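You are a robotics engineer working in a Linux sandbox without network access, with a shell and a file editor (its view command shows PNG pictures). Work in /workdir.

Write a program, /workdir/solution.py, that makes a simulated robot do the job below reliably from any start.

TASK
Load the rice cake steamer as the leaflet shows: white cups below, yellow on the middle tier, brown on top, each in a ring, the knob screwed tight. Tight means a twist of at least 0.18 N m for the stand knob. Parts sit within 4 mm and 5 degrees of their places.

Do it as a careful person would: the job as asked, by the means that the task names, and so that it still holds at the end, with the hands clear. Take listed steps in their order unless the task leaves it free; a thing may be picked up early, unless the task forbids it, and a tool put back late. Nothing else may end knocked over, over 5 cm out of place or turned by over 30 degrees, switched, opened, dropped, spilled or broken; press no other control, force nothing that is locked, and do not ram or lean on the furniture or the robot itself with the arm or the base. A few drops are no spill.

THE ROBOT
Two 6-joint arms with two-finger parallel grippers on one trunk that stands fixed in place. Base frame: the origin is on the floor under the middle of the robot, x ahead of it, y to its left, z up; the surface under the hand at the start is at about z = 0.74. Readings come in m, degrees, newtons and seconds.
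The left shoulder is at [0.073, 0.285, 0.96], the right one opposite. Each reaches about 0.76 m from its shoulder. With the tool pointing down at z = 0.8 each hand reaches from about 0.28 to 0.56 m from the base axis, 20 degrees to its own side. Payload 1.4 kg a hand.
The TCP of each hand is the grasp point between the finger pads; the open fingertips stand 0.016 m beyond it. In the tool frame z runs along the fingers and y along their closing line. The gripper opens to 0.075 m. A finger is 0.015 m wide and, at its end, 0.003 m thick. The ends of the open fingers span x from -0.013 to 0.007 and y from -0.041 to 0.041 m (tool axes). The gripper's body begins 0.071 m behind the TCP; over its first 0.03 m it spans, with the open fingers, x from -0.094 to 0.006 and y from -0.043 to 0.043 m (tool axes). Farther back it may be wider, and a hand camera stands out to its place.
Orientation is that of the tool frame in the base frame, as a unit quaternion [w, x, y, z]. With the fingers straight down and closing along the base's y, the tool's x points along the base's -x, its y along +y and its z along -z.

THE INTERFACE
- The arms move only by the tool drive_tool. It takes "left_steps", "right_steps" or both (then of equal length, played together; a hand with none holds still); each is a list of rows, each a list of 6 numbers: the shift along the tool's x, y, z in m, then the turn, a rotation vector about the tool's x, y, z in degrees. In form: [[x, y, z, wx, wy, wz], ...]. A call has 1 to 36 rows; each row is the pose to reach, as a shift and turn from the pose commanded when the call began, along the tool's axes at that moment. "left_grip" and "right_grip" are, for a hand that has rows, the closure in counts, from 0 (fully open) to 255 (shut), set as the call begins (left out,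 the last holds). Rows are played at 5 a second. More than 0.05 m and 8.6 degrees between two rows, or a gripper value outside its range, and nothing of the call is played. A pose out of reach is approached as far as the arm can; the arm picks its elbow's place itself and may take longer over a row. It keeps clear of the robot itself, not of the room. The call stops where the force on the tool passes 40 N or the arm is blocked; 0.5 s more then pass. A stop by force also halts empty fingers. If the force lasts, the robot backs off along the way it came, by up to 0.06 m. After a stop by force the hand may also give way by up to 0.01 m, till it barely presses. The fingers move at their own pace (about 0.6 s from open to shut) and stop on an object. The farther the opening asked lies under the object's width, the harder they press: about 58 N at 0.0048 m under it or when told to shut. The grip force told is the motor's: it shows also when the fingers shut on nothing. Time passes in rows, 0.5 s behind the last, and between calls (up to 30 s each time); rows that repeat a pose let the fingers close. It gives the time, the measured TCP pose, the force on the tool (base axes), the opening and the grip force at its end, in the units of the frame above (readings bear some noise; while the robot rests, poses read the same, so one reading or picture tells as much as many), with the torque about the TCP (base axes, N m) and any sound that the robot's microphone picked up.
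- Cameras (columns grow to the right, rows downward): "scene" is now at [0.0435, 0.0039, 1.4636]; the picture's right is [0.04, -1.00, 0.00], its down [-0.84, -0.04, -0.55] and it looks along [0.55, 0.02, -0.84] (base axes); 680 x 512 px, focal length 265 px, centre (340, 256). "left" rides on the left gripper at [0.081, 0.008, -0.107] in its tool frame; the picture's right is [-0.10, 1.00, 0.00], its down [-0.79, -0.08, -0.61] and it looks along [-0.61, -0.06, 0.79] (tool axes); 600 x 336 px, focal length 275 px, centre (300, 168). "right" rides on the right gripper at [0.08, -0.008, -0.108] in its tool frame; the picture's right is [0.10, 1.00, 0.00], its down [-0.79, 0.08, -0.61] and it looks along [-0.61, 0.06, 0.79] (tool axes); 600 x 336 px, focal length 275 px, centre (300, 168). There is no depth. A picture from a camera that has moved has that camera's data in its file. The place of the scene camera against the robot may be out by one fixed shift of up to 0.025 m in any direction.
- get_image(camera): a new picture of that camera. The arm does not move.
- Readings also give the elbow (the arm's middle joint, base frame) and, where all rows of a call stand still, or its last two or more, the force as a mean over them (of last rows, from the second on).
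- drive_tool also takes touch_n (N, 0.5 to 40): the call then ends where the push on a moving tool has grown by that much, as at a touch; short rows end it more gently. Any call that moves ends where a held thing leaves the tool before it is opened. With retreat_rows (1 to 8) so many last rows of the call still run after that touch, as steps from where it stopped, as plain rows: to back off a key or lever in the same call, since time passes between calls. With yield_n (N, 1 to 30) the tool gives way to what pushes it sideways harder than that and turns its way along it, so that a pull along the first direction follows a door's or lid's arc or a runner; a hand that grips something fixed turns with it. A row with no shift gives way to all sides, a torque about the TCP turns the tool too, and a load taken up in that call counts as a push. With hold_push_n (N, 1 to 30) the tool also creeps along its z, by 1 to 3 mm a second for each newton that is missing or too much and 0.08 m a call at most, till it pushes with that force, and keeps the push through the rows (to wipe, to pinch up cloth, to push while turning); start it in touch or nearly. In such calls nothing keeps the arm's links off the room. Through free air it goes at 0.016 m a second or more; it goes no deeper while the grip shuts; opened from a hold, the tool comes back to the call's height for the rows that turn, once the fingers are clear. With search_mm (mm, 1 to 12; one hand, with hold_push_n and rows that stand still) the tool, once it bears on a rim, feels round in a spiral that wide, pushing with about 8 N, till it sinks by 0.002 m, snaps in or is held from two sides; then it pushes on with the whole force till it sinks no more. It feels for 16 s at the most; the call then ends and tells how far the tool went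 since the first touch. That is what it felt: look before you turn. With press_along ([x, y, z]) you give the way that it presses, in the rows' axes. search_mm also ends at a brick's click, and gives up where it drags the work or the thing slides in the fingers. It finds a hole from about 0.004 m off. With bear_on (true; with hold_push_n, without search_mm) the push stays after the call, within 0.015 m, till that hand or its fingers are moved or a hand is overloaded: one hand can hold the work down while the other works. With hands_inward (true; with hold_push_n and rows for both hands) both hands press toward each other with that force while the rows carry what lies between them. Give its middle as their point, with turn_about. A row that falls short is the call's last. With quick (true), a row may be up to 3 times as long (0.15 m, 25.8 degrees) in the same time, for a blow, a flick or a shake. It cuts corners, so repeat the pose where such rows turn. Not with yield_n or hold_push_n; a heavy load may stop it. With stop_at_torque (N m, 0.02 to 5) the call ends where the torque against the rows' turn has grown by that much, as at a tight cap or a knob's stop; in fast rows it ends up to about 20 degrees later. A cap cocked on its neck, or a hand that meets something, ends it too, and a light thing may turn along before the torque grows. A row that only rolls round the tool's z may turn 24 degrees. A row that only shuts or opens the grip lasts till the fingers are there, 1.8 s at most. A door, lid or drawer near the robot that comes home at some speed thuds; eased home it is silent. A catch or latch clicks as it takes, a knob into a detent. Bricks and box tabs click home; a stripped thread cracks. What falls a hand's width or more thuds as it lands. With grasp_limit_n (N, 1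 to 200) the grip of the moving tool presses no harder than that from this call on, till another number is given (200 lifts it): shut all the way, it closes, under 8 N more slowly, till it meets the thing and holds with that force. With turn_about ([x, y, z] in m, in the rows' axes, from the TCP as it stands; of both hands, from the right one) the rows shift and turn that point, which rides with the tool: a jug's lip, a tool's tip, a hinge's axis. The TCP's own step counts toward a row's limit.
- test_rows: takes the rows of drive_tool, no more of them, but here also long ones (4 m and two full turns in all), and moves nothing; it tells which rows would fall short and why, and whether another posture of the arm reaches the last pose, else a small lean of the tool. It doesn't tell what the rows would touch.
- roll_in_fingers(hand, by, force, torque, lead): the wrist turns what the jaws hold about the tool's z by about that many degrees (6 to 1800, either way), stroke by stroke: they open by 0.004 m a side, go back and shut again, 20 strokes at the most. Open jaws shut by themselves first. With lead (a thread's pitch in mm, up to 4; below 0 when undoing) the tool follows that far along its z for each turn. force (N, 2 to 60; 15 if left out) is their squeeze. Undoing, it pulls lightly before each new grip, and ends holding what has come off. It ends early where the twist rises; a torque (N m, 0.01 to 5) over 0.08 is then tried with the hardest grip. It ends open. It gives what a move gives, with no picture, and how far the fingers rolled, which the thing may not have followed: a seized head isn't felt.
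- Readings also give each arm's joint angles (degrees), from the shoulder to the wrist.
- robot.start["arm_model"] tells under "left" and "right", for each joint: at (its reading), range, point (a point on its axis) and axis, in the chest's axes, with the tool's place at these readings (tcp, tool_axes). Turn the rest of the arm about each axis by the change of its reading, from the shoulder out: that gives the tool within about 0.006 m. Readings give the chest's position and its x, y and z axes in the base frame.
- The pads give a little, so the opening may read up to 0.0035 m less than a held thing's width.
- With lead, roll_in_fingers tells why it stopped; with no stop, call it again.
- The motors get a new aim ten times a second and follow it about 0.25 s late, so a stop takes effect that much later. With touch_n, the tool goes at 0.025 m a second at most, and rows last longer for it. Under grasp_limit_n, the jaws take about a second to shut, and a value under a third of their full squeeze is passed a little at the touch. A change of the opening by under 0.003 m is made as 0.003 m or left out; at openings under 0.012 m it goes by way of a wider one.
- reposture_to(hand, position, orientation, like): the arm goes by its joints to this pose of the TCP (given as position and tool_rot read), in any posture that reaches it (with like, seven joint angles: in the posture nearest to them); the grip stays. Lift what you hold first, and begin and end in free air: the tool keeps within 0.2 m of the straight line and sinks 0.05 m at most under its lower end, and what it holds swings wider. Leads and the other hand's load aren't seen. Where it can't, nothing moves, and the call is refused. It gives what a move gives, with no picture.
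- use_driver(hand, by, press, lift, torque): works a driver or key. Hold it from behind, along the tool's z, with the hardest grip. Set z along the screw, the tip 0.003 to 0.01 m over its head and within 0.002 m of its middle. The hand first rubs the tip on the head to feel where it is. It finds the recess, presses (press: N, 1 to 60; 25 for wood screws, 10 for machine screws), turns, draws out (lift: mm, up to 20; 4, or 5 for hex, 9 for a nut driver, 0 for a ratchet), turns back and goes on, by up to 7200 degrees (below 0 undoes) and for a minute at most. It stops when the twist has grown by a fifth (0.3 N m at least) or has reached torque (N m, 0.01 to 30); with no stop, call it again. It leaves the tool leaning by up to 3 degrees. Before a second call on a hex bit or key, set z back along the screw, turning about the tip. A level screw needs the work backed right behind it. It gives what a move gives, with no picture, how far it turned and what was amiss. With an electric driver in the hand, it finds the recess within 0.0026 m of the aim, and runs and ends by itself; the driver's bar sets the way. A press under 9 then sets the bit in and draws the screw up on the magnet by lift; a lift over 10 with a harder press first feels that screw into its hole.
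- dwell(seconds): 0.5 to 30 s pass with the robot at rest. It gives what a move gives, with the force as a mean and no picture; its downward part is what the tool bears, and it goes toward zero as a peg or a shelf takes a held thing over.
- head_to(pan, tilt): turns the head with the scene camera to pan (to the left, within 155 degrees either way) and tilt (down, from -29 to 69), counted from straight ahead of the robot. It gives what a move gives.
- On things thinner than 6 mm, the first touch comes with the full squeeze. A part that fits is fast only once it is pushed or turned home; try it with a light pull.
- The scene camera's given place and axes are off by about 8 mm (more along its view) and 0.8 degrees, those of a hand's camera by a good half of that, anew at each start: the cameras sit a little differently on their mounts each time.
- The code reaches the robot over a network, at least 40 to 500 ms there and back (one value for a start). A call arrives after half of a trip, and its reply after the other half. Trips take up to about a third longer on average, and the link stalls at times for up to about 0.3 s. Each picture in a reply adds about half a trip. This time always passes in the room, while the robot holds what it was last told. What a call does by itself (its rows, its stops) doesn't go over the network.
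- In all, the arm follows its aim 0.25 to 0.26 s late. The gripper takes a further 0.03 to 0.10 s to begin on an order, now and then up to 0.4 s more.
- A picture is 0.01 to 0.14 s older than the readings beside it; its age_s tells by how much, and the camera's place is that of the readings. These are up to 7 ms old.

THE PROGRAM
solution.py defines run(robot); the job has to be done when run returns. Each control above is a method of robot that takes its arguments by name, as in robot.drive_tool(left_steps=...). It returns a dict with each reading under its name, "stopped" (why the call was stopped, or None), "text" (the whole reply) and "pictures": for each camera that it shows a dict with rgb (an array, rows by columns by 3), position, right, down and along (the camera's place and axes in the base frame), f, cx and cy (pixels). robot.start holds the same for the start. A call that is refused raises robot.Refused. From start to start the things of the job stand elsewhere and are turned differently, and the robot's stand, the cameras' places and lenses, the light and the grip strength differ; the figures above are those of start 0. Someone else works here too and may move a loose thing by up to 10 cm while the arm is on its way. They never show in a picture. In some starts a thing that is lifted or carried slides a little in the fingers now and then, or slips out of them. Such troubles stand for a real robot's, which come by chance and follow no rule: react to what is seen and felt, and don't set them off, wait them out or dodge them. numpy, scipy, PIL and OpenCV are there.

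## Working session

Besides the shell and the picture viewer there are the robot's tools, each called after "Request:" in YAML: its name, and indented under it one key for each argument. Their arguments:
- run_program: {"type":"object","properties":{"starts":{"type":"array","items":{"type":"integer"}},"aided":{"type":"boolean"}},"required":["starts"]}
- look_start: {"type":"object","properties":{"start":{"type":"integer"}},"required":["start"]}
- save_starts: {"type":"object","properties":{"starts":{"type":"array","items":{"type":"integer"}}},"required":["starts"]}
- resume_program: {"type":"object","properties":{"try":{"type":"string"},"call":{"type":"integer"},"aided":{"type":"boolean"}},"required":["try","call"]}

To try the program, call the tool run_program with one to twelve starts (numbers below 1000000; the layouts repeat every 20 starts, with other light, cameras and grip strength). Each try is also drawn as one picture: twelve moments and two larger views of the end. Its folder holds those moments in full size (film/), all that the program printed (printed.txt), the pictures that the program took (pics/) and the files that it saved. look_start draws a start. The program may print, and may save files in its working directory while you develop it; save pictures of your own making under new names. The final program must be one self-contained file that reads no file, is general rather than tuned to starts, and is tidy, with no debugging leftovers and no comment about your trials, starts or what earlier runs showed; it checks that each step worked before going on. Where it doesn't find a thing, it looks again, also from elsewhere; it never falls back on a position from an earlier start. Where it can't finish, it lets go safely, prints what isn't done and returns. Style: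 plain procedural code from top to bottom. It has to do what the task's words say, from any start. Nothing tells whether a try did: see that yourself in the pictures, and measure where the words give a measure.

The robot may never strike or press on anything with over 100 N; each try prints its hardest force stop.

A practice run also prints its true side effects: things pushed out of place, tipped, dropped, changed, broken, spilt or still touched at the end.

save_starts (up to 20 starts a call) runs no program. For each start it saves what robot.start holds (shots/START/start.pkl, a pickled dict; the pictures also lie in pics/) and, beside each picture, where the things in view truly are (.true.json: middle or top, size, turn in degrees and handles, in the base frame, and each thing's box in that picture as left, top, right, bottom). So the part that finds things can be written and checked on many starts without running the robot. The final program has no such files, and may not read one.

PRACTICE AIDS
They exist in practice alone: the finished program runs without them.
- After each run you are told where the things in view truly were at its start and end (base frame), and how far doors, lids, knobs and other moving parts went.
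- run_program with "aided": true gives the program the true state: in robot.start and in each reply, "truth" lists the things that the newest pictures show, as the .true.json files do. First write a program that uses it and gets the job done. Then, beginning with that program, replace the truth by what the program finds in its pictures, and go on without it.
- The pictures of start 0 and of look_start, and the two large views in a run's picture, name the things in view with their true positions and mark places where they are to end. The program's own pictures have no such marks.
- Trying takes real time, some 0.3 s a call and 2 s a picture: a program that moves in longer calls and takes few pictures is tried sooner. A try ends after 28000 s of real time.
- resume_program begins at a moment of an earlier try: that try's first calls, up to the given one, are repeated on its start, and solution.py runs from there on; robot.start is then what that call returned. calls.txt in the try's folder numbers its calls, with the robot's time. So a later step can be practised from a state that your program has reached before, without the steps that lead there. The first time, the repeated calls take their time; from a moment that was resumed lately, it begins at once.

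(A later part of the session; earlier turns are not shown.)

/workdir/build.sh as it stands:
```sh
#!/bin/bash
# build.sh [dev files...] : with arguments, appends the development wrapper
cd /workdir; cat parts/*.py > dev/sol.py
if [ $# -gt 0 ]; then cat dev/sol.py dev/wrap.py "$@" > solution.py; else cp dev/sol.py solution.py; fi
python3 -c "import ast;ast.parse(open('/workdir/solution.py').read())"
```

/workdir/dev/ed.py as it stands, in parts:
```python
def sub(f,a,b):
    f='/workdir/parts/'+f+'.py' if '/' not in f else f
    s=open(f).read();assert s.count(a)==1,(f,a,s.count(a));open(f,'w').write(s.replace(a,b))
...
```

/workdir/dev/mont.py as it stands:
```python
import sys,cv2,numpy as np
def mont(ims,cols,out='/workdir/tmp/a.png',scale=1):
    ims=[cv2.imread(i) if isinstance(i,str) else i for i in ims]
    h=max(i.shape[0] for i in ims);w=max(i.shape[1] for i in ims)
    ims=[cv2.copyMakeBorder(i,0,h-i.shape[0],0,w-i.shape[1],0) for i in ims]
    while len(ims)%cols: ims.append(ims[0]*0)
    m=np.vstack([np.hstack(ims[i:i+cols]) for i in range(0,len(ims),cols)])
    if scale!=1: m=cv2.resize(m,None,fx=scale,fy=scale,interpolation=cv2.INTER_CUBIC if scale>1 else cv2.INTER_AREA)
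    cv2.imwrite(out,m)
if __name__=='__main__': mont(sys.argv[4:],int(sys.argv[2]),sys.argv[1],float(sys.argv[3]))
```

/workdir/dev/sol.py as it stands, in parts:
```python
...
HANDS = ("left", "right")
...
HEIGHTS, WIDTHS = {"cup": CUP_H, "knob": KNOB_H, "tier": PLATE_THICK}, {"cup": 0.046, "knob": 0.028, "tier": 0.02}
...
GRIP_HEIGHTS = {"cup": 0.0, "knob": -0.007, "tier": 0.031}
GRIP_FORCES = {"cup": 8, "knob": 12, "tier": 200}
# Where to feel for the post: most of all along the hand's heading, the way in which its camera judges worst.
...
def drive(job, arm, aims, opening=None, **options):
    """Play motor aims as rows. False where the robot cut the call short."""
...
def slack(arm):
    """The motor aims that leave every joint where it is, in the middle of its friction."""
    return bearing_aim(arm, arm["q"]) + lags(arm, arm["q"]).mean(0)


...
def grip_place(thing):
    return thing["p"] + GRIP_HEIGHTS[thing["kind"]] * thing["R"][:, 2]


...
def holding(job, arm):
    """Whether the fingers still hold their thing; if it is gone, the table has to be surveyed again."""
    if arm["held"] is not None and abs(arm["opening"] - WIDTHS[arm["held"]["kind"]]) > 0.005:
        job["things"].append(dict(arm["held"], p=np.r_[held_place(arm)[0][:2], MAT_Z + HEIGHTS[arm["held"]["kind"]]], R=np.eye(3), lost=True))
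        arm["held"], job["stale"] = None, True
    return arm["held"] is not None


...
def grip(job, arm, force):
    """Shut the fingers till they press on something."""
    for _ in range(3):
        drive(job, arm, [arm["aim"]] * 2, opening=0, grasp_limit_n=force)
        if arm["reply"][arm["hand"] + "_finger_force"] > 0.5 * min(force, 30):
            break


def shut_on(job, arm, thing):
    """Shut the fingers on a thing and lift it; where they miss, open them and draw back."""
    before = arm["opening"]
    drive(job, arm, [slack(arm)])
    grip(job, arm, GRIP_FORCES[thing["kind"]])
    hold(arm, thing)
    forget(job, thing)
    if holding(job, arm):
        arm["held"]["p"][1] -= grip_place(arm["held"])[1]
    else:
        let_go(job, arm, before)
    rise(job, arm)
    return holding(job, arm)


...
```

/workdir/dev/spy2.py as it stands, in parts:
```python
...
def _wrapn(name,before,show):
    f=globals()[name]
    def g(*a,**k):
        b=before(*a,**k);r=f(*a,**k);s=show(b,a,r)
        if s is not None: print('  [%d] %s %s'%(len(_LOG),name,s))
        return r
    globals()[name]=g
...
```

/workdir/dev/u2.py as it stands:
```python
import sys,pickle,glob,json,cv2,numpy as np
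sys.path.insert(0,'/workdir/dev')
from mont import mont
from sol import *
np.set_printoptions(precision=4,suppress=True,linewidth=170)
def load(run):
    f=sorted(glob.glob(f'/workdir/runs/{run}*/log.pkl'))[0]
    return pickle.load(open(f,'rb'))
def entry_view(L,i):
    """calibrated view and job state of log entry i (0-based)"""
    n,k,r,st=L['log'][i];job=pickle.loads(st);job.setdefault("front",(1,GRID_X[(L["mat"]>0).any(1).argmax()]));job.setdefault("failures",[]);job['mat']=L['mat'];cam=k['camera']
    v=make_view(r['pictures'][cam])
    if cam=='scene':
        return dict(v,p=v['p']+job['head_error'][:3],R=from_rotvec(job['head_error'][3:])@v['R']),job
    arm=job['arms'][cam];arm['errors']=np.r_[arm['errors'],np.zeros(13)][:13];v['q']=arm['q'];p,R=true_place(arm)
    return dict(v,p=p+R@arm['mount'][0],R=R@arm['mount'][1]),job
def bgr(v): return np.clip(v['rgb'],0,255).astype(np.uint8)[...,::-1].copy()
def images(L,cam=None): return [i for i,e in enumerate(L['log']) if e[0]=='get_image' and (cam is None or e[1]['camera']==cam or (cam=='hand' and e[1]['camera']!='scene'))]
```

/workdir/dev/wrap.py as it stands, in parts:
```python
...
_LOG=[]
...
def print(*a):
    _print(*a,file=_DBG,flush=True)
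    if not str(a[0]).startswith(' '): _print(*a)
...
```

```bash
cd /workdir; cat parts/75_tiers.py parts/80_knob.py; cat dev/wrap.py dev/spy1.py dev/spy2.py dev/cap.py dev/e15.py
```

```text
# ---------------------------------------------------------------- the tiers

def post_tip(job):
    return np.r_[job["top"]["p"][:2], POST_TOP]


def askew(job, R):
    """By how much a tier's rings are turned against those of the top plate."""
    return wrap(bearing((job["top"]["R"].T @ R)[:, 0]), 90)


def plan_tier(job):
    """(arm, tier, angles to take it, angles to leave it), with its rings over those below where that can be done."""
    seat, options = job["top"]["p"] + UP * (TIER_PITCH + GRIP_HEIGHTS["tier"]), []
    for arm in job["arms"].values():
        leaves, leave_marks = grip_table(job, arm, seat, 0.04, lift=POST_TOP + 0.058 - seat[2])
        for tier in loose(job, "tier"):
            takes, take_marks = grip_table(job, arm, grip_place(tier), OPENINGS["tier"], tier)
            turned = wrap(askew(job, tier["R"]) + leaves[0, None, :, 3] - takes[0, :, None, 3], 90)
            marks = np.minimum(take_marks[:, :, None], leave_marks[:, None, :]) * np.where(abs(turned) <= 3.75, 1, 0.2)
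            tilt, first, last = np.unravel_index(marks.argmax(), marks.shape)
            options.append((marks.max(), (arm, tier, takes[tilt, first, 3:], leaves[tilt, last, 3:])))
    mark, plan = max(options, key=lambda option: option[0], default=(0, None))
    return plan if mark > 0 else None


def feel_for_post(job, arm, angles, depth):
    """Lower the held tier or knob onto the post's tip, place after place, till the tip is in its bore."""
    kind, tip = arm["held"]["kind"], post_tip(job)
    if not travel(job, arm, raised(pose_at(tip, angles, foot_of(arm)), 0.022)):
        return False
    for offset in PROBES @ turn(2, angles[0]).T:
        view = look(job, arm)
        if not holding(job, arm) or not see_held(arm, view):
            return False
        if kind == "tier":
            angles = angles - [np.clip(askew(job, axes_of(np.r_[tip, angles]) @ arm["held"]["R"]), -6, 6), 0, 0]
        elif not see_top(job, view) or flat_distance(post_tip(job), tip) > 0.01:
            return False
        foot, tip = foot_of(arm), post_tip(job)
        pose = upright_pose(job, arm, foot, tip + offset, angles, 0.04)
        if lean(axes_of(pose) @ arm["held"]["R"]) > 5:
            return False
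        straight(job, arm, swung_up(arm, pose, 0.009), stride=0.006)
        if trim(job, arm, foot, tip + offset, 0.0008, True):
            sink(job, arm, foot, tip[2] - depth)
            if holding(job, arm) and see_held(arm, look(job, arm)):
                p, R = held_place(arm)
                if p[2] - HEIGHTS[kind] < tip[2] - 0.6 * depth and lean(R) < 6:
                    return True
        straight(job, arm, raised(pose, 0.018))
    return False


def put_on_post(job, arm, angles, depth):
    """Bring the held tier or knob onto the post, looking for the stand again where that fails."""
    relative = angles[0] - bearing(job["top"]["p"] - SHOULDER[arm["hand"]])
    for _ in range(2):
        if feel_for_post(job, arm, angles, depth):
            return True
        if not holding(job, arm) or not find_stand(job, arm) or not holding(job, arm):
            break
        angles = np.r_[bearing(job["top"]["p"] - SHOULDER[arm["hand"]]) + relative, angles[1:]]
    put_aside(job, arm)
    return False


def slide_down(job, arm):
    """Lower the held tier along the post till it rests on the sleeve below, let it go and look at it."""
    seat, foot = job["top"]["p"] + UP * SLEEVE_H, foot_of(arm)
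    angles = upright_pose(job, arm, foot, seat, true_pose(arm)[3:], 0.04)[3:]
    for z in np.linspace(POST_TOP - 0.01, seat[2], 4)[1:]:
        straight(job, arm, pose_at(np.r_[seat[:2], z], angles, foot), stride=0.006)
    sink(job, arm, foot, seat[2] - 0.002)
    yaw = bearing(held_place(arm)[1][:, 0])
    let_go(job, arm, OPENINGS["tier"])
    job.update(top={"p": job["top"]["p"] + UP * TIER_PITCH, "R": turn(2, yaw)}, level=job["level"] + 1, filled=[])
    rise(job, arm)
    return see_top(job, look(job, arm)) or find_stand(job, arm)


def add_tier(job):
    """Put a tier on the post, over the cups that are there."""
    for _ in range(8):
        if job["stale"]:
            survey(job)
        plan = plan_tier(job)
        if plan is None:
            job["stale"] = True
            continue
        arm, tier, first, last = plan
        if take(job, arm, tier, first) and put_on_post(job, arm, last, 0.009):
            return slide_down(job, arm)
    return False


# ---------------------------------------------------------------- the knob

def knob_grip(job, turned):
    """Where the knob is gripped on the post after it has been turned by some angle."""
    foot = max(POST_TOP - KNOB_LEAD_IN - THREAD_PITCH * turned / 360, job["top"]["p"][2] + SLEEVE_H)
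    return standing_grip("knob", np.r_[job["top"]["p"][:2], foot])


def plan_stroke(job, arm):
    """The hand's angles at the start and at the end of the best clockwise stroke, or None."""
    poses, marks = grip_table(job, arm, knob_grip(job, 0), OPENINGS["knob"], lift=0.008)
    strokes = []
    for row, fit in zip(poses, (marks > 0.4) & (abs(HEADINGS) <= 70)):
        labels, count = ndimage.label(fit)
        strokes += [row[labels == label][[-1, 0], 3:] for label in range(1, count + 1)]
    strokes = [(first, last) for first, last in strokes if first[0] - last[0] > 40]
    return max(strokes, key=lambda stroke: stroke[0][0] - stroke[1][0] - abs(stroke[0][1] - 12), default=None)


def swing(job, arm, point, angles, step=7.0, **options):
    """Turn the hand about its grip point, which is to stay at a given point, to these angles."""
    start = true_pose(arm)[3:]
    end = np.r_[start[0] + wrap(angles[0] - start[0]), angles[1:]]
    path = pose_at(point, eased(start, end, int(np.linalg.norm(end - start) / step + 2.5)))
    return follow(job, arm, joints_for(arm, path), **options)


def press(job, arm, force):
    """Change smoothly to pressing the held knob down with this force."""
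    before, arm["held"]["press"] = arm["aim"], force
    drive(job, arm, list(np.linspace(before, slack(arm), 5)) + [slack(arm)])


def tighten(job, arm, first, last):
    """Bear down on the knob so that the stand cannot spin, and turn it in small steps. Gives the twist reached."""
    press(job, arm, TWIST_PRESS)
    p, R = true_place(arm)
    point, twists = np.r_[job["top"]["p"][:2], (p + R @ GRIP_POINT)[2]], [0, 0]
    for heading in np.arange(first[0] - 4, max(last[0], first[0] - 42), -3.0):
        swing(job, arm, point, np.r_[heading, first[1:]])
        twists.append(arm["reply"][arm["hand"] + "_torque"][2])
        if min(twists[-2:]) > TWIST_AIM:
            break
    press(job, arm, 0)
    return np.median(twists[-3:])


def screw_down(job, arm):
    """Turn the knob on the post, stroke by stroke, till it is tight. Gives the twist reached."""
    stroke, turned, twists, snug = plan_stroke(job, arm), 0.0, [0.0, 0.0], False
    for _ in range(0 if stroke is None else 130):
        let_go(job, arm, OPENINGS["knob"])
        if not arm["aim_known"]:
            reset_aim(job, arm)
        point = knob_grip(job, turned)
        swing(job, arm, point, stroke[0])
        drive(job, arm, [slack(arm)])
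        grip(job, arm, 200)
        if abs(arm["opening"] - WIDTHS["knob"]) > 0.004:
            break
        hold(arm, {"kind": "knob", "p": point - UP * GRIP_HEIGHTS["knob"], "R": np.eye(3), "press": 4})
        if snug:
            twists.append(tighten(job, arm, *stroke))
            snug = twists[-1] > TWIST_ENOUGH / 2
        else:
            snug = not swing(job, arm, point, stroke[1], 6.0, stop_at_torque=0.15)
        turned += wrap(stroke[0][0] - true_pose(arm)[3])
        if twists[-1] > TWIST_AIM or min(twists[-2:]) > TWIST_ENOUGH or turned > 3600:
            break
    let_go(job, arm, OPENINGS["knob"])
    if stroke is not None:
        swing(job, arm, knob_grip(job, turned), (stroke[0] + stroke[1]) / 2)
    job["clutter"] = [(*job["top"]["p"][:2], KNOB_R, knob_grip(job, turned)[2] - GRIP_HEIGHTS["knob"])]
    rise(job, arm)
    return twists[-1]


def knob_is_home(job):
    """Whether a close picture shows the knob upright and down on the top sleeve."""
    for heading in (0, 50, -50, 25, -25):
        view = look_at(job, job["top"]["p"] + UP * 0.02, 0.21, heading, 10)
        if view is not None and not see_top(job, view):
            find_stand(job, nearer_arms(job, job["top"]["p"])[0])
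        elif view is not None:
            top = job["top"]["p"] + UP * (SLEEVE_H + KNOB_H)
            knob = fit_outline(view, "knob", top + UP * 0.002, np.eye(3), [0.001, 0.001, 0.004], 3)
            if knob["mark"] > FAIR and np.linalg.norm(knob["p"] - top) < 0.004:
                return True
    return False


def fit_knob(job):
    """Put the knob on the post and screw it tight."""
    for _ in range(5):
        fetched = fetch(job, "knob", None, lambda job: {"post": post_tip(job)})
        if fetched is None:
            return False
        arm, _, angles = fetched
        if put_on_post(job, arm, angles, 0.007):
            return screw_down(job, arm) > TWIST_ENOUGH and knob_is_home(job)
    return False



# ======================= development wrapper =======================
import pickle as _pk, time as _tm, types as _ty, traceback as _tb
_LOG=[]
_print=print
_DBG=open('debug.txt','w')
def print(*a):
    _print(*a,file=_DBG,flush=True)
    if not str(a[0]).startswith(' '): _print(*a)
_main=run
def _spy(name,show):
    f=globals()[name]
    def g(*a,**k):
        t=_tm.process_time();r=f(*a,**k);s=show(a,k,r)
        if s is not None: print('  [%d] %s %s (%.1fs)'%(len(_LOG),name,s,_tm.process_time()-t))
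        return r
    globals()[name]=g
def _state(job):
    d={k:v for k,v in job.items() if k not in('robot','mat')}
    d['arms']={h:{k:v for k,v in a.items() if k!='reply'} for h,a in job['arms'].items()}
    return _pk.dumps(d)
_JOB=[]
_nj=new_job
def new_job(robot):
    _JOB.append(_nj(robot));return _JOB[-1]
def _proxy(robot):
    P=_ty.SimpleNamespace(start=robot.start,Refused=robot.Refused)
    def mk(n):
        def f(**k):
            r=getattr(robot,n)(**k)
            _LOG.append((n,k,r,_state(_JOB[-1]) if _JOB and n=='get_image' else None))
            if n!='get_image':
                x=[l for l in r['text'].split('\n') if not l.startswith(('left_','right_','time_s','chest','head pan')) and 'joints allow' not in l]
                if x or r['stopped']: print('  [%d] %s'%(len(_LOG),n),r['stopped'],x)
            return r
        return f
    for n in ('drive_tool','get_image','reposture_to','head_to','dwell','test_rows','roll_in_fingers'): setattr(P,n,mk(n))
    return P
np.set_printoptions(precision=4,suppress=True,linewidth=170)
def run(robot):
    try: (globals().get('dev_main') or _main)(_proxy(robot))
    except Exception: print(_tb.format_exc()[-900:])
    finally: _pk.dump(dict(start=robot.start,log=_LOG,end=_state(_JOB[-1]) if _JOB else None,mat=_JOB[-1].get('mat') if _JOB else None),open('log.pkl','wb'))
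def _save(job,name='state.pkl'):
    d={k:v for k,v in job.items() if k!='robot'}
    d['arms']={h:dict(a,reply={k:v for k,v in a['reply'].items() if k!='pictures'}) for h,a in job['arms'].items()}
    _pk.dump(d,open('state_%d.pkl'%len(_LOG),'wb'));print('saved at call',len(_LOG))
def _restore(robot,path):
    job=_pk.load(open(path,'rb'));job['robot']=robot;_JOB.append(job);return job
_spy('adjust',lambda a,k,r:'n=%d max=%.1f med=%.1f'%(len(r),r.max(),np.median(r)))
_spy('travel',lambda a,k,r:None if r else 'FAILED %s'%a[2])
def _mm(x): return (np.asarray(x)*1000).round(1)
_spy('survey',lambda a,k,r:'%s n=%d missing %s'%(r,len(a[0]['things']),missing(a[0])))
_spy('plan_move',lambda a,k,r:'%s'%(r and '%s %s %s take %s leave %s ring %s'%(r[0]['hand'],r[1].get('colour') or 'knob',r[1]['p'].round(3),r[2][:2].round(),r[3][:2].round(),r[4])))
_spy('plan_tier',lambda a,k,r:'%s'%(r and '%s %s take %s leave %s'%(r[0]['hand'],r[1]['p'].round(3),r[2][:2].round(),r[3][:2].round())))
for _n in ('plan_stroke','tighten','screw_down','knob_is_home','find_stand','feel_for_post','slide_down','fill_rings','calibrate'): _spy(_n,lambda a,k,r:'%s'%(r,))
def _wrapn(name,before,show):
    f=globals()[name]
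    def g(*a,**k):
        b=before(*a,**k);r=f(*a,**k);s=show(b,a,r)
        if s is not None: print('  [%d] %s %s'%(len(_LOG),name,s))
        return r
    globals()[name]=g
_wrapn('trim',lambda job,arm,p,t,tol,s=False:(len(_LOG),landing(arm,p,arm['q'],t[2] if s else None)-t,point_slopes(arm,p,arm['q'])[0][2]-t[2]),
       lambda b,a,r:'%s n=%d from %s z %.1f to %s'%(r,len(_LOG)-b[0],_mm(b[1][:2]),1000*b[2],_mm(landing(a[1],a[2],a[1]['q'],a[3][2] if len(a)>5 else None)-a[3])[:2]))
_wrapn('sink',lambda job,arm,p,z,*a:(len(_LOG),landing(arm,p,arm['q'],z)),lambda b,a,r:'n=%d off %s'%(len(_LOG)-b[0],_mm(r-b[1])))
_wrapn('see_top',lambda job,*a:dict(job['top']),lambda b,a,r:'%s %s %.1f'%(r,_mm(a[0]['top']['p']-b['p']),bearing((b['R'].T@a[0]['top']['R'])[:,0])))
_FIT=[]
_spy('fit_outline',lambda a,k,r:_FIT.append(r))
_spy('find_plate',lambda a,k,r:_FIT.append(dict(r,mark=r['holes']) if r else dict(p=a[1],R=np.eye(3),mark=0)))
_wrapn('see_again',lambda v,t,*s,**k:t['p'].copy(),lambda b,a,r:'%s %s %.2f %s lean %.1f'%('held' if len(a)>3 else '',r,_FIT[-1]['mark'],_mm(_FIT[-1]['p']-b),lean(_FIT[-1]['R'])))
_spy('straight',lambda a,k,r:None if r and np.linalg.norm(true_pose(a[1])[:3]-a[2][:3])<0.006 else '%s off %s room %.1f'%(r,_mm(true_pose(a[1])[:3]-a[2][:3]),joint_room(a[1],true_pose(a[1]))))
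_spy('check_ring',lambda a,k,r:'%s %.2f %s lean %.1f'%(r,_FIT[-1]['mark'],_mm(_FIT[-1]['p']-ring_place(a[0],a[2])-UP*CUP_H),lean(_FIT[-1]['R'])))
for _n in ('take','put_in_ring'): _spy(_n,lambda a,k,r:None if r else 'FAILED')
_spy('notice',lambda a,k,r:'fresh %s missing %s'%([(t.get('colour'),t['p'].round(3)[:2]) for t in a[0]['things'][-1:]],missing(a[0])) if r else None)
_spy('find_fallen',lambda a,k,r:r and '%.2f %s dir %.0f lean %.0f'%(r['mark'],middle_of(r).round(3),bearing(r['R'][:,2]),lean(r['R'])))
_spy('any_grip',lambda a,k,r:'%s %s lean %.0f -> %s %.2f'%(a[1]['hand'],a[2]['p'].round(3),lean(a[2]['R']),r[0].round(),r[1]))
_wrapn('set_down',lambda job,arm,spot,ang:lean(axes_of(np.r_[0,0,0,ang])@arm['held']['R']),lambda b,a,r:'%s %s lean %.0f'%(a[2].round(3),a[3].round(),b))
_CAP=3200
_tr0=take_readings
def take_readings(job,reply):
    _tr0(job,reply)
    if reply['time_s']>_CAP: raise SystemError('time cap')
def _stepsave(name):
    f=globals()[name]
    def g(job):
        print(' STEP %s t=%.0f call %d'%(name,job['arms']['left']['reply']['time_s'],len(_LOG)))
        _pk.dump({**{k:v for k,v in job.items() if k!='robot'},'arms':{h:dict(a,reply={k:v for k,v in a['reply'].items() if k!='pictures'}) for h,a in job['arms'].items()}},open('state_%d.pkl'%len(_LOG),'wb'))
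        return f(job)
    globals()[name]=g
for _n in ('fill_rings','add_tier','fit_knob'): _stepsave(_n)
_N=[0]
_so=shut_on
def shut_on(job,arm,thing):
    up=lean(thing['R'])<10
    ok=_so(job,arm,thing)
    if ok and up:
        _N[0]+=1
        if _N[0] in (1,3):
            pose=raised(true_pose(arm),0.03)
            for dt,ds in ((45,0),(-45,0),(0,35),(0,-35),(35,0),(-35,0),(25,0),(-25,0)) if _N[0]==1 else ((0,40),(0,-40),(-45,0),(45,0),(0,30),(0,-30),(30,0),(-30,0)):
                g=pose+[0,0,0,0,dt,ds]
                if joint_room(arm,g)>0 and -40<g[4]<58: straight(job,arm,g);break
            drive(job,arm,[arm['aim']]*4,opening=0.07);grip(job,arm,30)
            T=[t for t in arm['reply'].get('truth',[]) if 'cup' in t['name'] and t['tilt']>5]
            print('drop',len(_LOG),[(t['centre'].__repr__(),t['tilt']) for t in T])
            return holding(job,arm)
    return ok
_CAP=1100
def dev_main(robot):
    job=new_job(robot)
    print('cal',find_steamer(job));print('filled',fill_rings(job))
```

```bash
cd /workdir; cp -r parts tmp/parts_ctx9a; cat dev/t56.py; ls runs | tail -50 | tr '\n' ' '; cat dev/ed.py; cat dev/util.py | head -60
```

```text
from u2 import *
import os
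for d in sorted(glob.glob('/workdir/runs/036*')):
    if not os.path.exists(d+'/log.pkl'): continue
    txt=''.join(open(d+'/'+f).read() for f in ('debug.txt','printed.txt') if os.path.exists(d+'/'+f))
    if 'held thing left' not in txt: continue
    L=load(os.path.basename(d));log=L['log']
    for i,(n,k,r,st) in enumerate(log):
        if r.get('stopped') and 'held thing left' in r['stopped']:
            h='left' if 'left_steps' in k else 'right'
            g=max(j for j in range(i) if 'grasp_limit_n' in log[j][1])
            p0,R0=read_place(log[i-1][2],h);p1,R1=read_place(r,h)
            def near(T,p): 
                T=[t for t in T if 'cup' in t['name'] or 'knob' in t['name'] or 'tier' in t['name']]
                return min(T,key=lambda t:np.linalg.norm(t['centre']-p))
            if 'truth' not in r: print(d,i,'no truth');continue
            b=near(log[i-1][2]['truth'],p0)
            old={tuple(t['centre']) for t in log[i-1][2]['truth']}
            aft=[[(t['centre'],t['tilt']) for t in log[j][2]['truth'] if t['name']==b['name'] and min(np.linalg.norm(np.subtract(t['centre'],o)) for o in old)>0.002] for j in (i,i+1)]
            print(os.path.basename(d),i+1,h,b['name'][:6],'F',log[g][1]['grasp_limit_n'],'grip call',g+1,'t since grip %.1f..%.1f'%(log[i-1][2].get('time_s',0)-log[g][2]['time_s'],r['time_s']-log[g][2]['time_s']),r['stopped'][11:17],'/',len(k[h+'_steps']),'\n    from',pose_of(p0,R0).round(3),'to',pose_of(p1,R1).round(3),'open',log[i-1][2].get(h+'_opening'),r[h+'_opening'],r[h+'_finger_force'],'\n    cup',b['centre'],b['tilt'],'->',aft,[l for l in r['text'].split('\n') if 'heard' in l])
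029_start42 029_start44 029_start48 030_start41 031_start41 032_start41 033_start60 033_start61 033_start62 033_start63 033_start64 033_start65 033_start66 033_start67 034_start68 034_start69 034_start70 034_start71 034_start72 034_start73 034_start74 034_start75 034_start76 034_start77 034_start78 034_start79 035_start115 035_start135 035_start80 035_start81 035_start82 035_start83 035_start84 035_start85 035_start86 035_start87 035_start90 035_start95 036_start106 036_start115 036_start117 036_start60 036_start70 036_start78 036_start80 036_start81 036_start82 036_start83 036_start87 036_start90 def sub(f,a,b):
    f='/workdir/parts/'+f+'.py' if '/' not in f else f
    s=open(f).read();assert s.count(a)==1,(f,a,s.count(a));open(f,'w').write(s.replace(a,b))
def cut(f,a,b,new):
    """replace from a up to (not including) b; b=None: to the end"""
    f='/workdir/parts/'+f+'.py';s=open(f).read();assert s.count(a)==1,(f,a,s.count(a));i=s.index(a)
    j=len(s) if b is None else s.index(b,i+1);open(f,'w').write(s[:i]+new+s[j:])
import sys,pickle,glob,json,cv2,numpy as np
sys.path.insert(0,'/workdir/dev')
from mont import mont
np.set_printoptions(precision=4,suppress=True,linewidth=170)
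def loadlog(run):
    f=glob.glob(f'/workdir/runs/{run}*/log.pkl')[0]
    return pickle.load(open(f,'rb'))
def pics(L,c):
    out=[];last=None
    for tag,r,cmd in L:
        if 'time_s' in r: last=r
        if c in r.get('pictures',{}): out.append((r['pictures'][c],last,r))
    return out
```

```bash
cd /workdir/dev; cat u2.py; sed -e "s#runs/036\*#runs/03[3-6]*#" t56.py > t70.py; timeout 550 python3 t70.py 2>&1 | grep -v '^    from' | cut -c1-230 | paste - - | cut -c1-260
```

```text
import sys,pickle,glob,json,cv2,numpy as np
sys.path.insert(0,'/workdir/dev')
from mont import mont
from sol import *
np.set_printoptions(precision=4,suppress=True,linewidth=170)
def load(run):
    f=sorted(glob.glob(f'/workdir/runs/{run}*/log.pkl'))[0]
    return pickle.load(open(f,'rb'))
def entry_view(L,i):
    """calibrated view and job state of log entry i (0-based)"""
    n,k,r,st=L['log'][i];job=pickle.loads(st);job.setdefault("front",(1,GRID_X[(L["mat"]>0).any(1).argmax()]));job.setdefault("failures",[]);job['mat']=L['mat'];cam=k['camera']
    v=make_view(r['pictures'][cam])
    if cam=='scene':
        return dict(v,p=v['p']+job['head_error'][:3],R=from_rotvec(job['head_error'][3:])@v['R']),job
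    arm=job['arms'][cam];arm['errors']=np.r_[arm['errors'],np.zeros(13)][:13];v['q']=arm['q'];p,R=true_place(arm)
    return dict(v,p=p+R@arm['mount'][0],R=R@arm['mount'][1]),job
def bgr(v): return np.clip(v['rgb'],0,255).astype(np.uint8)[...,::-1].copy()
def images(L,cam=None): return [i for i,e in enumerate(L['log']) if e[0]=='get_image' and (cam is None or e[1]['camera']==cam or (cam=='hand' and e[1]['camera']!='scene'))]
033_start60 244 left white  F 30 grip call 242 t since grip 2.2..11.3 row 15 / 21 	    cup [0.38, -0.143, 0.8] 1 -> [[([0.465, -0.012, 0.028], 67)], [([0.363, 0.031, 0.014], 0)]] ['heard: thud, thud']
034_start70 492 right brown  F 30 grip call 491 t since grip 0.0..3.2 row 8  / 8 	    cup [0.63, -0.28, 0.76] 22 -> [[([0.677, -0.246, 0.761], 79)], [([0.677, -0.246, 0.761], 79)]] []
034_start74 338 left steame F 200 grip call 336 t since grip 2.2..3.9 row 4  / 17 	    cup [0.517, 0.362, 0.815] 0 -> [[([0.52, 0.353, 0.771], 0)], [([0.52, 0.353, 0.771], 0)]] []
034_start78 427 right brown  F 30 grip call 425 t since grip 2.2..5.8 row 12 / 27 	    cup [0.305, -0.345, 0.809] 0 -> [[([0.384, -0.191, 0.764], 0)], [([0.384, -0.191, 0.764], 0)]] []
035_start81 51 left white  F 30 grip call 50 t since grip 0.0..3.5 row 8  / 8 	    cup [0.34, -0.09, 0.764] 0 -> [[([0.252, -0.048, 0.02], 79)], [([0.252, -0.048, 0.02], 79)]] ['heard: thud']
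035_start82 236 right yellow F 30 grip call 234 t since grip 2.6..6.0 row 6  / 24 	    cup [0.47, -0.362, 0.802] 1 -> [[([0.599, -0.436, 0.761], 79)], [([0.603, -0.426, 0.761], 79)]] []
035_start83 308 left yellow F 30 grip call 307 t since grip 0.0..2.3 row 7  / 8 	    cup [0.43, -0.048, 0.764] 0 -> [[([0.432, -0.05, 0.764], 0)], [([0.432, -0.05, 0.764], 0)]] []
035_start87 207 left yellow F 30 grip call 206 t since grip 0.0..2.1 row 8  / 8 	    cup [0.398, -0.147, 0.764] 0 -> [[([0.386, -0.162, 0.764], 0)], [([0.386, -0.162, 0.764], 0)]] []
035_start90 404 right brown  F 30 grip call 402 t since grip 2.3..4.9 row 7  / 31 	    cup [0.435, -0.431, 0.796] 0 -> [[([0.483, -0.416, 0.761], 79)], [([0.483, -0.416, 0.761], 79)]] []
036_start117 277 left yellow F 8 grip call 275 t since grip 2.4..4.9 row 6  / 24 	    cup [0.406, 0.022, 0.808] 0 -> [[([0.403, 0.059, 0.771], 79)], [([0.403, 0.059, 0.771], 79)]] []
036_start60 109 right white  F 8 grip call 107 t since grip 2.2..4.9 row 7  / 17 	    cup [0.596, -0.308, 0.809] 0 -> [[([0.56, -0.179, 0.77], 79)], [([0.56, -0.179, 0.77], 79)]] []
036_start78 290 left yellow F 8 grip call 289 t since grip 0.0..2.5 row 8  / 8 	    cup [0.357, -0.026, 0.764] 0 -> [[([0.34, -0.021, 0.764], 0)], [([0.34, -0.021, 0.764], 0)]] []
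036_start78 356 left steame F 200 grip call 354 t since grip 2.2..4.6 row 8  / 21 	    cup [0.372, 0.389, 0.818] 0 -> [[([0.43, 0.3, 0.771], 0)], [([0.43, 0.3, 0.771], 0)]] ['heard: thud']
036_start81 174 left white  F 8 grip call 172 t since grip 2.2..5.5 row 13 / 13 	    cup [0.405, 0.045, 0.806] 1 -> [[([0.499, 0.157, 0.788], 9)], [([0.499, 0.157, 0.788], 9)]] []
036_start81 290 left yellow F 8 grip call 289 t since grip 0.0..2.7 row 8  / 8 	    cup [0.51, -0.032, 0.764] 0 -> [[([0.5, -0.04, 0.764], 0)], [([0.5, -0.04, 0.764], 0)]] []
036_start81 372 left yellow F 8 grip call 371 t since grip 0.0..2.1 row 8  / 8 	    cup [0.407, 0.045, 0.764] 0 -> [[([0.41, 0.043, 0.764], 0)], [([0.41, 0.043, 0.764], 0)]] []
036_start82 122 right white  F 8 grip call 121 t since grip 0.0..2.7 row 8  / 8 	    cup [0.231, -0.248, 0.764] 0 -> [[([0.217, -0.213, 0.771], 79)], [([0.217, -0.213, 0.771], 79)]] []
036_start83 243 right yellow F 8 grip call 242 t since grip 0.0..2.7 row 8  / 8 	    cup [0.565, -0.342, 0.764] 0 -> [[([0.568, -0.331, 0.764], 0)], [([0.568, -0.331, 0.764], 0)]] []
036_start83 521 left brown  F 8 grip call 520 t since grip 0.0..2.7 row 8  / 8 	    cup [0.386, -0.176, 0.764] 0 -> [[([0.346, -0.125, 0.764], 180)], [([0.346, -0.125, 0.764], 180)]] []
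```

```bash
cd /workdir/dev; timeout 550 python3 t70.py 2>&1 | cut -c1-200 | paste - - - | awk -F'\t' '{print $1; print $2; print $3}' | cut -c1-170 | sed -e 's/  */ /g' | head -60
```

```text
033_start60 244 left white F 30 grip call 242 t since grip 2.2..11.3 row 15 / 21 
 from [ 0.372 -0.153 0.831 -158.065 -29.652 8.406] to [ 0.304 0.031 0.823 -87.514 -25.826 4.311] open 0.046 0.0241 0.1 
 cup [0.38, -0.143, 0.8] 1 -> [[([0.465, -0.012, 0.028], 67)], [([0.363, 0.031, 0.014], 0)]] ['heard: thud, thud']
034_start70 492 right brown F 30 grip call 491 t since grip 0.0..3.2 row 8 / 8 
 from [ 0.636 -0.279 0.784 -0.656 29.549 -0.656] to [ 0.639 -0.278 0.826 -0.657 29.438 -0.657] open 0.0459 0.0011 0.1 
 cup [0.63, -0.28, 0.76] 22 -> [[([0.677, -0.246, 0.761], 79)], [([0.677, -0.246, 0.761], 79)]] []
034_start74 338 left steame F 200 grip call 336 t since grip 2.2..3.9 row 4 / 17 
 from [ 0.514 0.362 0.831 -1.319 10.434 0.581] to [ 0.519 0.304 0.907 -4.594 12.723 0.859] open 0.0208 0.0 46.1 
 cup [0.517, 0.362, 0.815] 0 -> [[([0.52, 0.353, 0.771], 0)], [([0.52, 0.353, 0.771], 0)]] []
034_start78 427 right brown F 30 grip call 425 t since grip 2.2..5.8 row 12 / 27 
 from [ 0.306 -0.345 0.818 -59.689 35.249 1.332] to [ 0.383 -0.11 0.906 -24.03 34.401 2.272] open 0.0456 0.0211 0.0 
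 cup [0.305, -0.345, 0.809] 0 -> [[([0.384, -0.191, 0.764], 0)], [([0.384, -0.191, 0.764], 0)]] []
035_start81 51 left white F 30 grip call 50 t since grip 0.0..3.5 row 8 / 8 
 from [ 0.342 -0.074 0.778 -53.594 11.194 -0.521] to [ 0.344 -0.073 0.822 -53.444 11.035 -0.484] open 0.0459 0.0 2.6 
 cup [0.34, -0.09, 0.764] 0 -> [[([0.252, -0.048, 0.02], 79)], [([0.252, -0.048, 0.02], 79)]] ['heard: thud']
035_start82 236 right yellow F 30 grip call 234 t since grip 2.6..6.0 row 6 / 24 
 from [ 0.467 -0.365 0.824 -8.923 18.71 -0.157] to [ 0.498 -0.234 0.897 8.07 19.608 -0.231] open 0.0457 0.0 41.0 
 cup [0.47, -0.362, 0.802] 1 -> [[([0.599, -0.436, 0.761], 79)], [([0.603, -0.426, 0.761], 79)]] []
035_start83 308 left yellow F 30 grip call 307 t since grip 0.0..2.3 row 7 / 8 
 from [ 0.425 -0.055 0.782 26.508 24.927 -2.588] to [ 0.428 -0.055 0.826 26.748 24.91 -2.639] open 0.0462 0.0235 0.0 
 cup [0.43, -0.048, 0.764] 0 -> [[([0.432, -0.05, 0.764], 0)], [([0.432, -0.05, 0.764], 0)]] []
035_start87 207 left yellow F 30 grip call 206 t since grip 0.0..2.1 row 8 / 8 
 from [ 0.393 -0.148 0.783 -53.214 21.767 -2.281] to [ 0.397 -0.15 0.828 -52.994 22.386 -2.274] open 0.0458 0.029 0.1 
 cup [0.398, -0.147, 0.764] 0 -> [[([0.386, -0.162, 0.764], 0)], [([0.386, -0.162, 0.764], 0)]] []
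035_start90 404 right brown F 30 grip call 402 t since grip 2.3..4.9 row 7 / 31 
 from [ 0.431 -0.438 0.82 -19.399 38.774 -0.752] to [ 0.5 -0.307 0.913 0.559 39.407 -0.2 ] open 0.046 0.0163 0.1 
 cup [0.435, -0.431, 0.796] 0 -> [[([0.483, -0.416, 0.761], 79)], [([0.483, -0.416, 0.761], 79)]] []
036_start117 277 left yellow F 8 grip call 275 t since grip 2.4..4.9 row 6 / 24 
 from [ 0.403 0.014 0.829 14.057 21.948 -1.916] to [ 0.443 -0.001 0.884 -11.501 22.352 -1.007] open 0.0464 0.0274 0.0 
 cup [0.406, 0.022, 0.808] 0 -> [[([0.403, 0.059, 0.771], 79)], [([0.403, 0.059, 0.771], 79)]] []
036_start60 109 right white F 8 grip call 107 t since grip 2.2..4.9 row 7 / 17 
 from [ 0.594 -0.306 0.823 -1.023 36.061 -3.525] to [ 0.56 -0.184 0.834 17.95 35.843 -3.169] open 0.0465 0.0277 0.1 
 cup [0.596, -0.308, 0.809] 0 -> [[([0.56, -0.179, 0.77], 79)], [([0.56, -0.179, 0.77], 79)]] []
036_start78 290 left yellow F 8 grip call 289 t since grip 0.0..2.5 row 8 / 8 
 from [ 0.356 -0.03 0.782 -109.557 6.741 0.998] to [ 0.36 -0.03 0.83 -109.409 6.876 1.177] open 0.0464 0.0304 0.1 
 cup [0.357, -0.026, 0.764] 0 -> [[([0.34, -0.021, 0.764], 0)], [([0.34, -0.021, 0.764], 0)]] []
036_start78 356 left steame F 200 grip call 354 t since grip 2.2..4.6 row 8 / 21 
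 from [ 0.368 0.391 0.832 14.778 16.422 -0.277] to [ 0.435 0.244 0.95 -7.385 18.472 -0.31 ] open 0.0211 0.0 40.8 
 cup [0.372, 0.389, 0.818] 0 -> [[([0.43, 0.3, 0.771], 0)], [([0.43, 0.3, 0.771], 0)]] ['heard: thud']
036_start81 174 left white F 8 grip call 172 t since grip 2.2..5.5 row 13 / 13 
 from [ 0.405 0.059 0.822 -50.647 1.34 -2.028] to [ 0.496 0.167 0.838 -91.936 4.456 -4.467] open 0.0464 0.0393 0.1 
 cup [0.405, 0.045, 0.806] 1 -> [[([0.499, 0.157, 0.788], 9)], [([0.499, 0.157, 0.788], 9)]] []
036_start81 290 left yellow F 8 grip call 289 t since grip 0.0..2.7 row 8 / 8 
 from [ 0.511 -0.022 0.775 -49.863 21.559 -2.084] to [ 0.514 -0.022 0.827 -49.668 22.234 -1.935] open 0.0467 0.0277 0.1 
 cup [0.51, -0.032, 0.764] 0 -> [[([0.5, -0.04, 0.764], 0)], [([0.5, -0.04, 0.764], 0)]] []
036_start81 372 left yellow F 8 grip call 371 t since grip 0.0..2.1 row 8 / 8 
 from [ 0.407 0.06 0.774 -50.507 16.783 -1.63 ] to [ 0.412 0.06 0.824 -50.584 17.564 -1.379] open 0.0464 0.036 0.1 
 cup [0.407, 0.045, 0.764] 0 -> [[([0.41, 0.043, 0.764], 0)], [([0.41, 0.043, 0.764], 0)]] []
036_start82 122 right white F 8 grip call 121 t since grip 0.0..2.7 row 8 / 8 
 from [ 0.226 -0.244 0.777 31.568 -0.894 -1.057] to [ 0.227 -0.244 0.824 31.568 -0.894 -1.057] open 0.0462 0.0326 0.0 
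 cup [0.231, -0.248, 0.764] 0 -> [[([0.217, -0.213, 0.771], 79)], [([0.217, -0.213, 0.771], 79)]] []
036_start83 243 right yellow F 8 grip call 242 t since grip 0.0..2.7 row 8 / 8 
 from [ 0.561 -0.342 0.778 -4.734 18.698 1.942] to [ 0.561 -0.344 0.823 -4.839 18.926 1.853] open 0.0464 0.0365 0.0 
 cup [0.565, -0.342, 0.764] 0 -> [[([0.568, -0.331, 0.764], 0)], [([0.568, -0.331, 0.764], 0)]] []
036_start83 521 left brown F 8 grip call 520 t since grip 0.0..2.7 row 8 / 8 
 from [ 0.382 -0.182 0.783 -53.133 32.412 -2.561] to [ 0.387 -0.185 0.837 -53.039 33.529 -2.436] open 0.0459 0.034 0.0 
 cup [0.386, -0.176, 0.764] 0 -> [[([0.346, -0.125, 0.764], 180)], [([0.346, -0.125, 0.764], 180)]] []
```

```bash
cd /workdir/dev; cat > t71.py <<'E'
from u2 import *
for run in ('036_start81','035_start85','036_start78'):
    L=load(run);log=L['log'];seen={}
    for i,(n,k,r,st) in enumerate(log[:-3]):
        for h in HANDS:
            if h+'_grip' in k:
                nxt=next(e[2] for e in log[i+1:] if e[0]!='get_image')
                seen.setdefault((h,k[h+'_grip'],k.get('grasp_limit_n')),[]).append((r[h+'_opening'],r[h+'_finger_force'],nxt[h+'_opening'],nxt[h+'_finger_force']))
    for k,v in sorted(seen.items(),key=str): print(run,k,round(0.075*(1-k[1]/255),4),len(v),np.median(v,0),np.min(v,0),np.max(v,0))
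E
python3 t71.py | cut -c1-220
```

```text
036_start81 ('left', 0, None) 0.075 10 [0.0748 0.05   0.0748 0.05  ] [0.0746 0.     0.0746 0.    ] [0.075 0.2   0.075 0.2  ]
036_start81 ('left', 24, None) 0.0679 30 [0.0681 0.     0.0681 0.    ] [0.0675 0.     0.0675 0.    ] [0.0687 0.2    0.0687 0.2   ]
036_start81 ('left', 255, 12) 0.0 1 [ 0.0291 10.9     0.0291 10.4   ] [ 0.0291 10.9     0.0291 10.4   ] [ 0.0291 10.9     0.0291 10.4   ]
036_start81 ('left', 255, 200) 0.0 30 [ 0.0286 51.      0.0286 51.    ] [ 0.0211 50.2     0.0207 49.5   ] [ 0.0289 51.6     0.0289 51.7   ]
036_start81 ('left', 255, 8) 0.0 15 [ 0.0464 10.3     0.0462 10.5   ] [0.0457 5.5    0.0277 0.1   ] [ 0.0467 11.9     0.0467 12.3   ]
036_start81 ('left', 44, None) 0.0621 12 [0.0621 0.05   0.0621 0.1   ] [0.0617 0.     0.0617 0.    ] [0.0626 0.1    0.0626 0.2   ]
036_start81 ('left', 78, None) 0.0521 30 [0.0519 0.05   0.0519 0.1   ] [0.0508 0.     0.0508 0.    ] [0.0525 0.2    0.0525 0.2   ]
036_start81 ('left', 99, None) 0.0459 5 [0.0457 0.     0.0457 0.    ] [0.0451 0.     0.0451 0.    ] [0.0467 0.1    0.0467 0.1   ]
036_start81 ('right', 24, None) 0.0679 10 [0.0678 0.1    0.0678 0.    ] [0.0675 0.1    0.0675 0.    ] [0.0682 0.2    0.0682 0.1   ]
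036_start81 ('right', 255, 8) 0.0 5 [ 0.0461 11.6     0.0461 11.1   ] [0.0456 8.     0.0456 8.5   ] [ 0.0462 12.4     0.0462 11.4   ]
035_start85 ('left', 0, None) 0.075 9 [0.0749 0.     0.0749 0.1   ] [0.0745 0.     0.0745 0.    ] [0.0749 0.1    0.0749 0.1   ]
035_start85 ('left', 24, None) 0.0679 23 [0.0679 0.     0.0679 0.1   ] [0.0671 0.     0.0671 0.    ] [0.0683 0.1    0.0683 0.2   ]
035_start85 ('left', 255, 200) 0.0 20 [ 0.0281 55.      0.0281 55.05  ] [ 0.0211 54.3     0.0211 54.5   ] [ 0.0289 55.6     0.0289 55.5   ]
035_start85 ('left', 255, 30) 0.0 12 [ 0.0456 26.7     0.0456 26.85  ] [ 0.0452 26.      0.0452 26.4   ] [ 0.046 27.4    0.046 27.4  ]
035_start85 ('left', 255, 40) 0.0 1 [ 0.0289 33.1     0.0289 32.3   ] [ 0.0289 33.1     0.0289 32.3   ] [ 0.0289 33.1     0.0289 32.3   ]
035_start85 ('left', 44, None) 0.0621 11 [0.062 0.    0.062 0.1  ] [0.0616 0.     0.0616 0.1   ] [0.0624 0.1    0.0624 0.2   ]
035_start85 ('left', 78, None) 0.0521 21 [0.0519 0.1    0.0519 0.1   ] [0.0519 0.     0.0519 0.    ] [0.0526 0.2    0.0526 0.2   ]
035_start85 ('left', 99, None) 0.0459 4 [0.046 0.    0.046 0.05 ] [0.046 0.    0.046 0.   ] [0.0464 0.1    0.0464 0.1   ]
035_start85 ('right', 0, None) 0.075 1 [0.0749 0.     0.0749 0.1   ] [0.0749 0.     0.0749 0.1   ] [0.0749 0.     0.0749 0.1   ]
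035_start85 ('right', 24, None) 0.0679 14 [0.0679 0.1    0.0679 0.1   ] [0.0675 0.     0.0675 0.    ] [0.0683 0.2    0.0683 0.2   ]
035_start85 ('right', 255, 30) 0.0 7 [ 0.0456 26.7     0.0456 26.5   ] [ 0.0452 25.8     0.0452 26.    ] [ 0.046 27.2    0.046 27.3  ]
035_start85 ('right', 44, None) 0.0621 1 [0.0616 0.     0.0616 0.1   ] [0.0616 0.     0.0616 0.1   ] [0.0616 0.     0.0616 0.1   ]
036_start78 ('left', 0, None) 0.075 10 [0.0749 0.1    0.0749 0.05  ] [0.0749 0.     0.0749 0.    ] [0.0749 0.2    0.0749 0.1   ]
036_start78 ('left', 24, None) 0.0679 11 [0.0683 0.1    0.0683 0.    ] [0.0679 0.     0.0679 0.    ] [0.0683 0.2    0.0683 0.2   ]
036_start78 ('left', 255, 12) 0.0 1 [ 0.0289 16.1     0.0289 15.4   ] [ 0.0289 16.1     0.0289 15.4   ] [ 0.0289 16.1     0.0289 15.4   ]
036_start78 ('left', 255, 200) 0.0 21 [ 0.0281 57.      0.0281 56.8   ] [ 0.0211 56.2     0.0211 56.5   ] [ 0.0285 57.6     0.0285 57.6   ]
036_start78 ('left', 255, 8) 0.0 7 [0.046 7.2   0.046 7.1  ] [0.0449 6.3    0.0304 0.1   ] [ 0.0468 12.      0.0468 11.3   ]
036_start78 ('left', 44, None) 0.0621 6 [0.0618 0.1    0.0618 0.1   ] [0.0616 0.     0.0616 0.    ] [0.0624 0.1    0.0624 0.1   ]
036_start78 ('left', 78, None) 0.0521 20 [0.0523 0.1    0.0523 0.1   ] [0.0519 0.     0.0519 0.    ] [0.0526 0.2    0.0526 0.2   ]
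036_start78 ('left', 99, None) 0.0459 5 [0.046 0.    0.046 0.   ] [0.0452 0.     0.0452 0.    ] [0.0468 0.1    0.0468 0.1   ]
036_start78 ('right', 24, None) 0.0679 12 [0.0679 0.1    0.0679 0.    ] [0.0675 0.     0.0675 0.    ] [0.0683 0.1    0.0683 0.1   ]
036_start78 ('right', 255, 8) 0.0 9 [0.046 7.2   0.046 7.   ] [0.0456 6.4    0.0456 6.4   ] [ 0.0464 11.2     0.0464 11.1   ]
036_start78 ('right', 44, None) 0.0621 7 [0.062 0.    0.062 0.1  ] [0.0616 0.     0.0616 0.    ] [0.062 0.1   0.062 0.1  ]
```

```bash
cd /workdir; python3 - <<'E'
import sys;sys.path.insert(0,'/workdir/dev')
from ed import *
sub('00_head','GRIP_FORCES = {"cup": 8, "knob": 12, "tier": 200}','GRIP_FORCES, GRIP_STIFFNESS = {"cup": 20, "knob": 40, "tier": 200}, 12000')
sub('70_cups','''    if arm["held"] is not None and abs(arm["opening"] - WIDTHS[arm["held"]["kind"]]) > 0.005:
''','''    squeeze = arm["reply"][arm["hand"] + "_finger_force"]
    if arm["held"] is not None and (abs(arm["opening"] - WIDTHS[arm["held"]["kind"]]) > 0.005 or squeeze < 2):
''')
sub('70_cups','''    """Shut the fingers on a thing and lift it; where they miss, open them and draw back."""
    before = arm["opening"]
    drive(job, arm, [slack(arm)])
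    grip(job, arm, GRIP_FORCES[thing["kind"]])
''','''    """Shut the fingers on a thing and lift it; where they miss, open them and draw back.

    They hold at an opening just under its width, as fingers told to shut would squeeze a round thing out like a pip.
    """
    before, force = arm["opening"], GRIP_FORCES[thing["kind"]]
    drive(job, arm, [slack(arm)])
    grip(job, arm, force)
''')
sub('70_cups','''        arm["held"]["p"][1] -= grip_place(arm["held"])[1]
''','''        arm["held"]["p"][1] -= grip_place(arm["held"])[1]
        drive(job, arm, [arm["aim"]] * 2, opening=arm["opening"] - force / GRIP_STIFFNESS - 0.0005)
''')
open('/workdir/dev/e16.py','w').write('''_CAP=330
_wrapn('shut_on',lambda *a:0,lambda b,a,r:'%s'%[(e[1].get(a[1]['hand']+'_grip'),e[2][a[1]['hand']+'_opening'],e[2][a[1]['hand']+'_finger_force']) for e in _LOG[-3:]])
''')
E
./build.sh dev/spy1.py dev/spy2.py dev/cap.py dev/e16.py
```

```text
(no output)
```

Request:
run_program:
  starts: [82]
  aided: true

```text
start 82: the program ran to its end; ended at 334 s after 145 calls; force stops 0; side effects: cups white0 is still touched; picture: runs/037_start82/film.png
truly, at the start (base frame, m): steamer stand middle [0.365, 0.053, 0.829], turned -90.0 degrees; white batter cup middle [0.232, -0.249, 0.764], turned -62.0 degrees; white batter cup middle [0.224, 0.08, 0.764], turned -98.0 degrees; white batter cup middle [0.44, -0.172, 0.764], turned 90.0 degrees; white batter cup middle [0.446, -0.275, 0.764], turned -169.0 degrees; steamer tier middle [0.42, 0.253, 0.771], turned -70.0 degrees; yellow batter cup middle [0.472, -0.363, 0.764], turned -91.0 degrees; yellow batter cup middle [0.345, -0.332, 0.764], turned 90.0 degrees; yellow batter cup middle [0.344, -0.404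, 0.754], turned 22.0 degrees; yellow batter cup middle [0.348, -0.228, 0.764], turned 132.0 degrees; steamer tier middle [0.27, 0.388, 0.771], turned -50.0 degrees; brown batter cup middle [0.213, -0.367, 0.764], turned -13.0 degrees; brown batter cup middle [0.316, -0.118, 0.764], turned 178.0 degrees; brown batter cup middle [0.47, -0.093, 0.764], turned 175.0 degrees; brown batter cup middle [0.21, -0.167, 0.764], turned -144.0 degrees; stand knob middle [0.236, 0.182, 0.762], turned -102.0 degrees
truly, at the end (base frame, m): steamer stand middle [0.365, 0.053, 0.829], turned -90.0 degrees; white batter cup middle [0.402, 0.089, 0.822], turned 101.0 degrees; white batter cup middle [0.327, 0.017, 0.785], turned -144.0 degrees; white batter cup middle [0.401, 0.016, 0.785], turned 70.0 degrees; white batter cup middle [0.329, 0.088, 0.785], turned -80.0 degrees; steamer tier middle [0.42, 0.253, 0.771], turned -70.0 degrees; yellow batter cup middle [0.472, -0.363, 0.764], turned -91.0 degrees; yellow batter cup middle [0.345, -0.332, 0.764], turned 90.0 degrees; yellow batter cup middle [0.344, -0.404, 0.754], turned 22.0 degrees; yellow batter cup middle [0.348, -0.228, 0.764], turned 132.0 degrees; steamer tier middle [0.27, 0.388, 0.771], turned -50.0 degrees; brown batter cup middle [0.213, -0.367, 0.764], turned -13.0 degrees; brown batter cup middle [0.316, -0.118, 0.764], turned 178.0 degrees; brown batter cup middle [0.47, -0.093, 0.764], turned 175.0 degrees; brown batter cup middle [0.21, -0.167, 0.764], turned -144.0 degrees; stand knob middle [0.236, 0.182, 0.762], turned -102.0 degrees

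  File "solution.py", line 1722, in put_in_ring
    if not travel(job, arm, raised(pose_at(ring_place(job, ring), angles, foot_of(arm)), 0.038)):
           ~~~~~~^^^^^^^^^^^^^^^^^^^^^^^^^^^^^^^^^^^^^^^^^^^^^^^^^^^^^^^^^^^^^^^^^^^^^^^^^^^^^^^
  File "solution.py", line 2046, in g
    t=_tm.process_time();r=f(*a,**k);s=show(a,k,r)
                           ~^^^^^^^^
  File "solution.py", line 815, in travel
    return follow(job, arm, joints_for(arm, from_polar(arm["hand"], polar)), opening)
  File "solution.py", line 788, in follow
    done = drive(job, arm, aims + aims[-1:] * 2, opening, **options)
  File "solution.py", line 727, in drive
    take_readings(job, reply)
    ~~~~~~~~~~~~~^^^^^^^^^^^^
  File "solution.py", line 2115, in take_readings
    if reply['time_s']>_CAP: raise SystemError('time cap')
                             ^^^^^^^^^^^^^^^^^^^^^^^^^^^^^
SystemError: time cap
```

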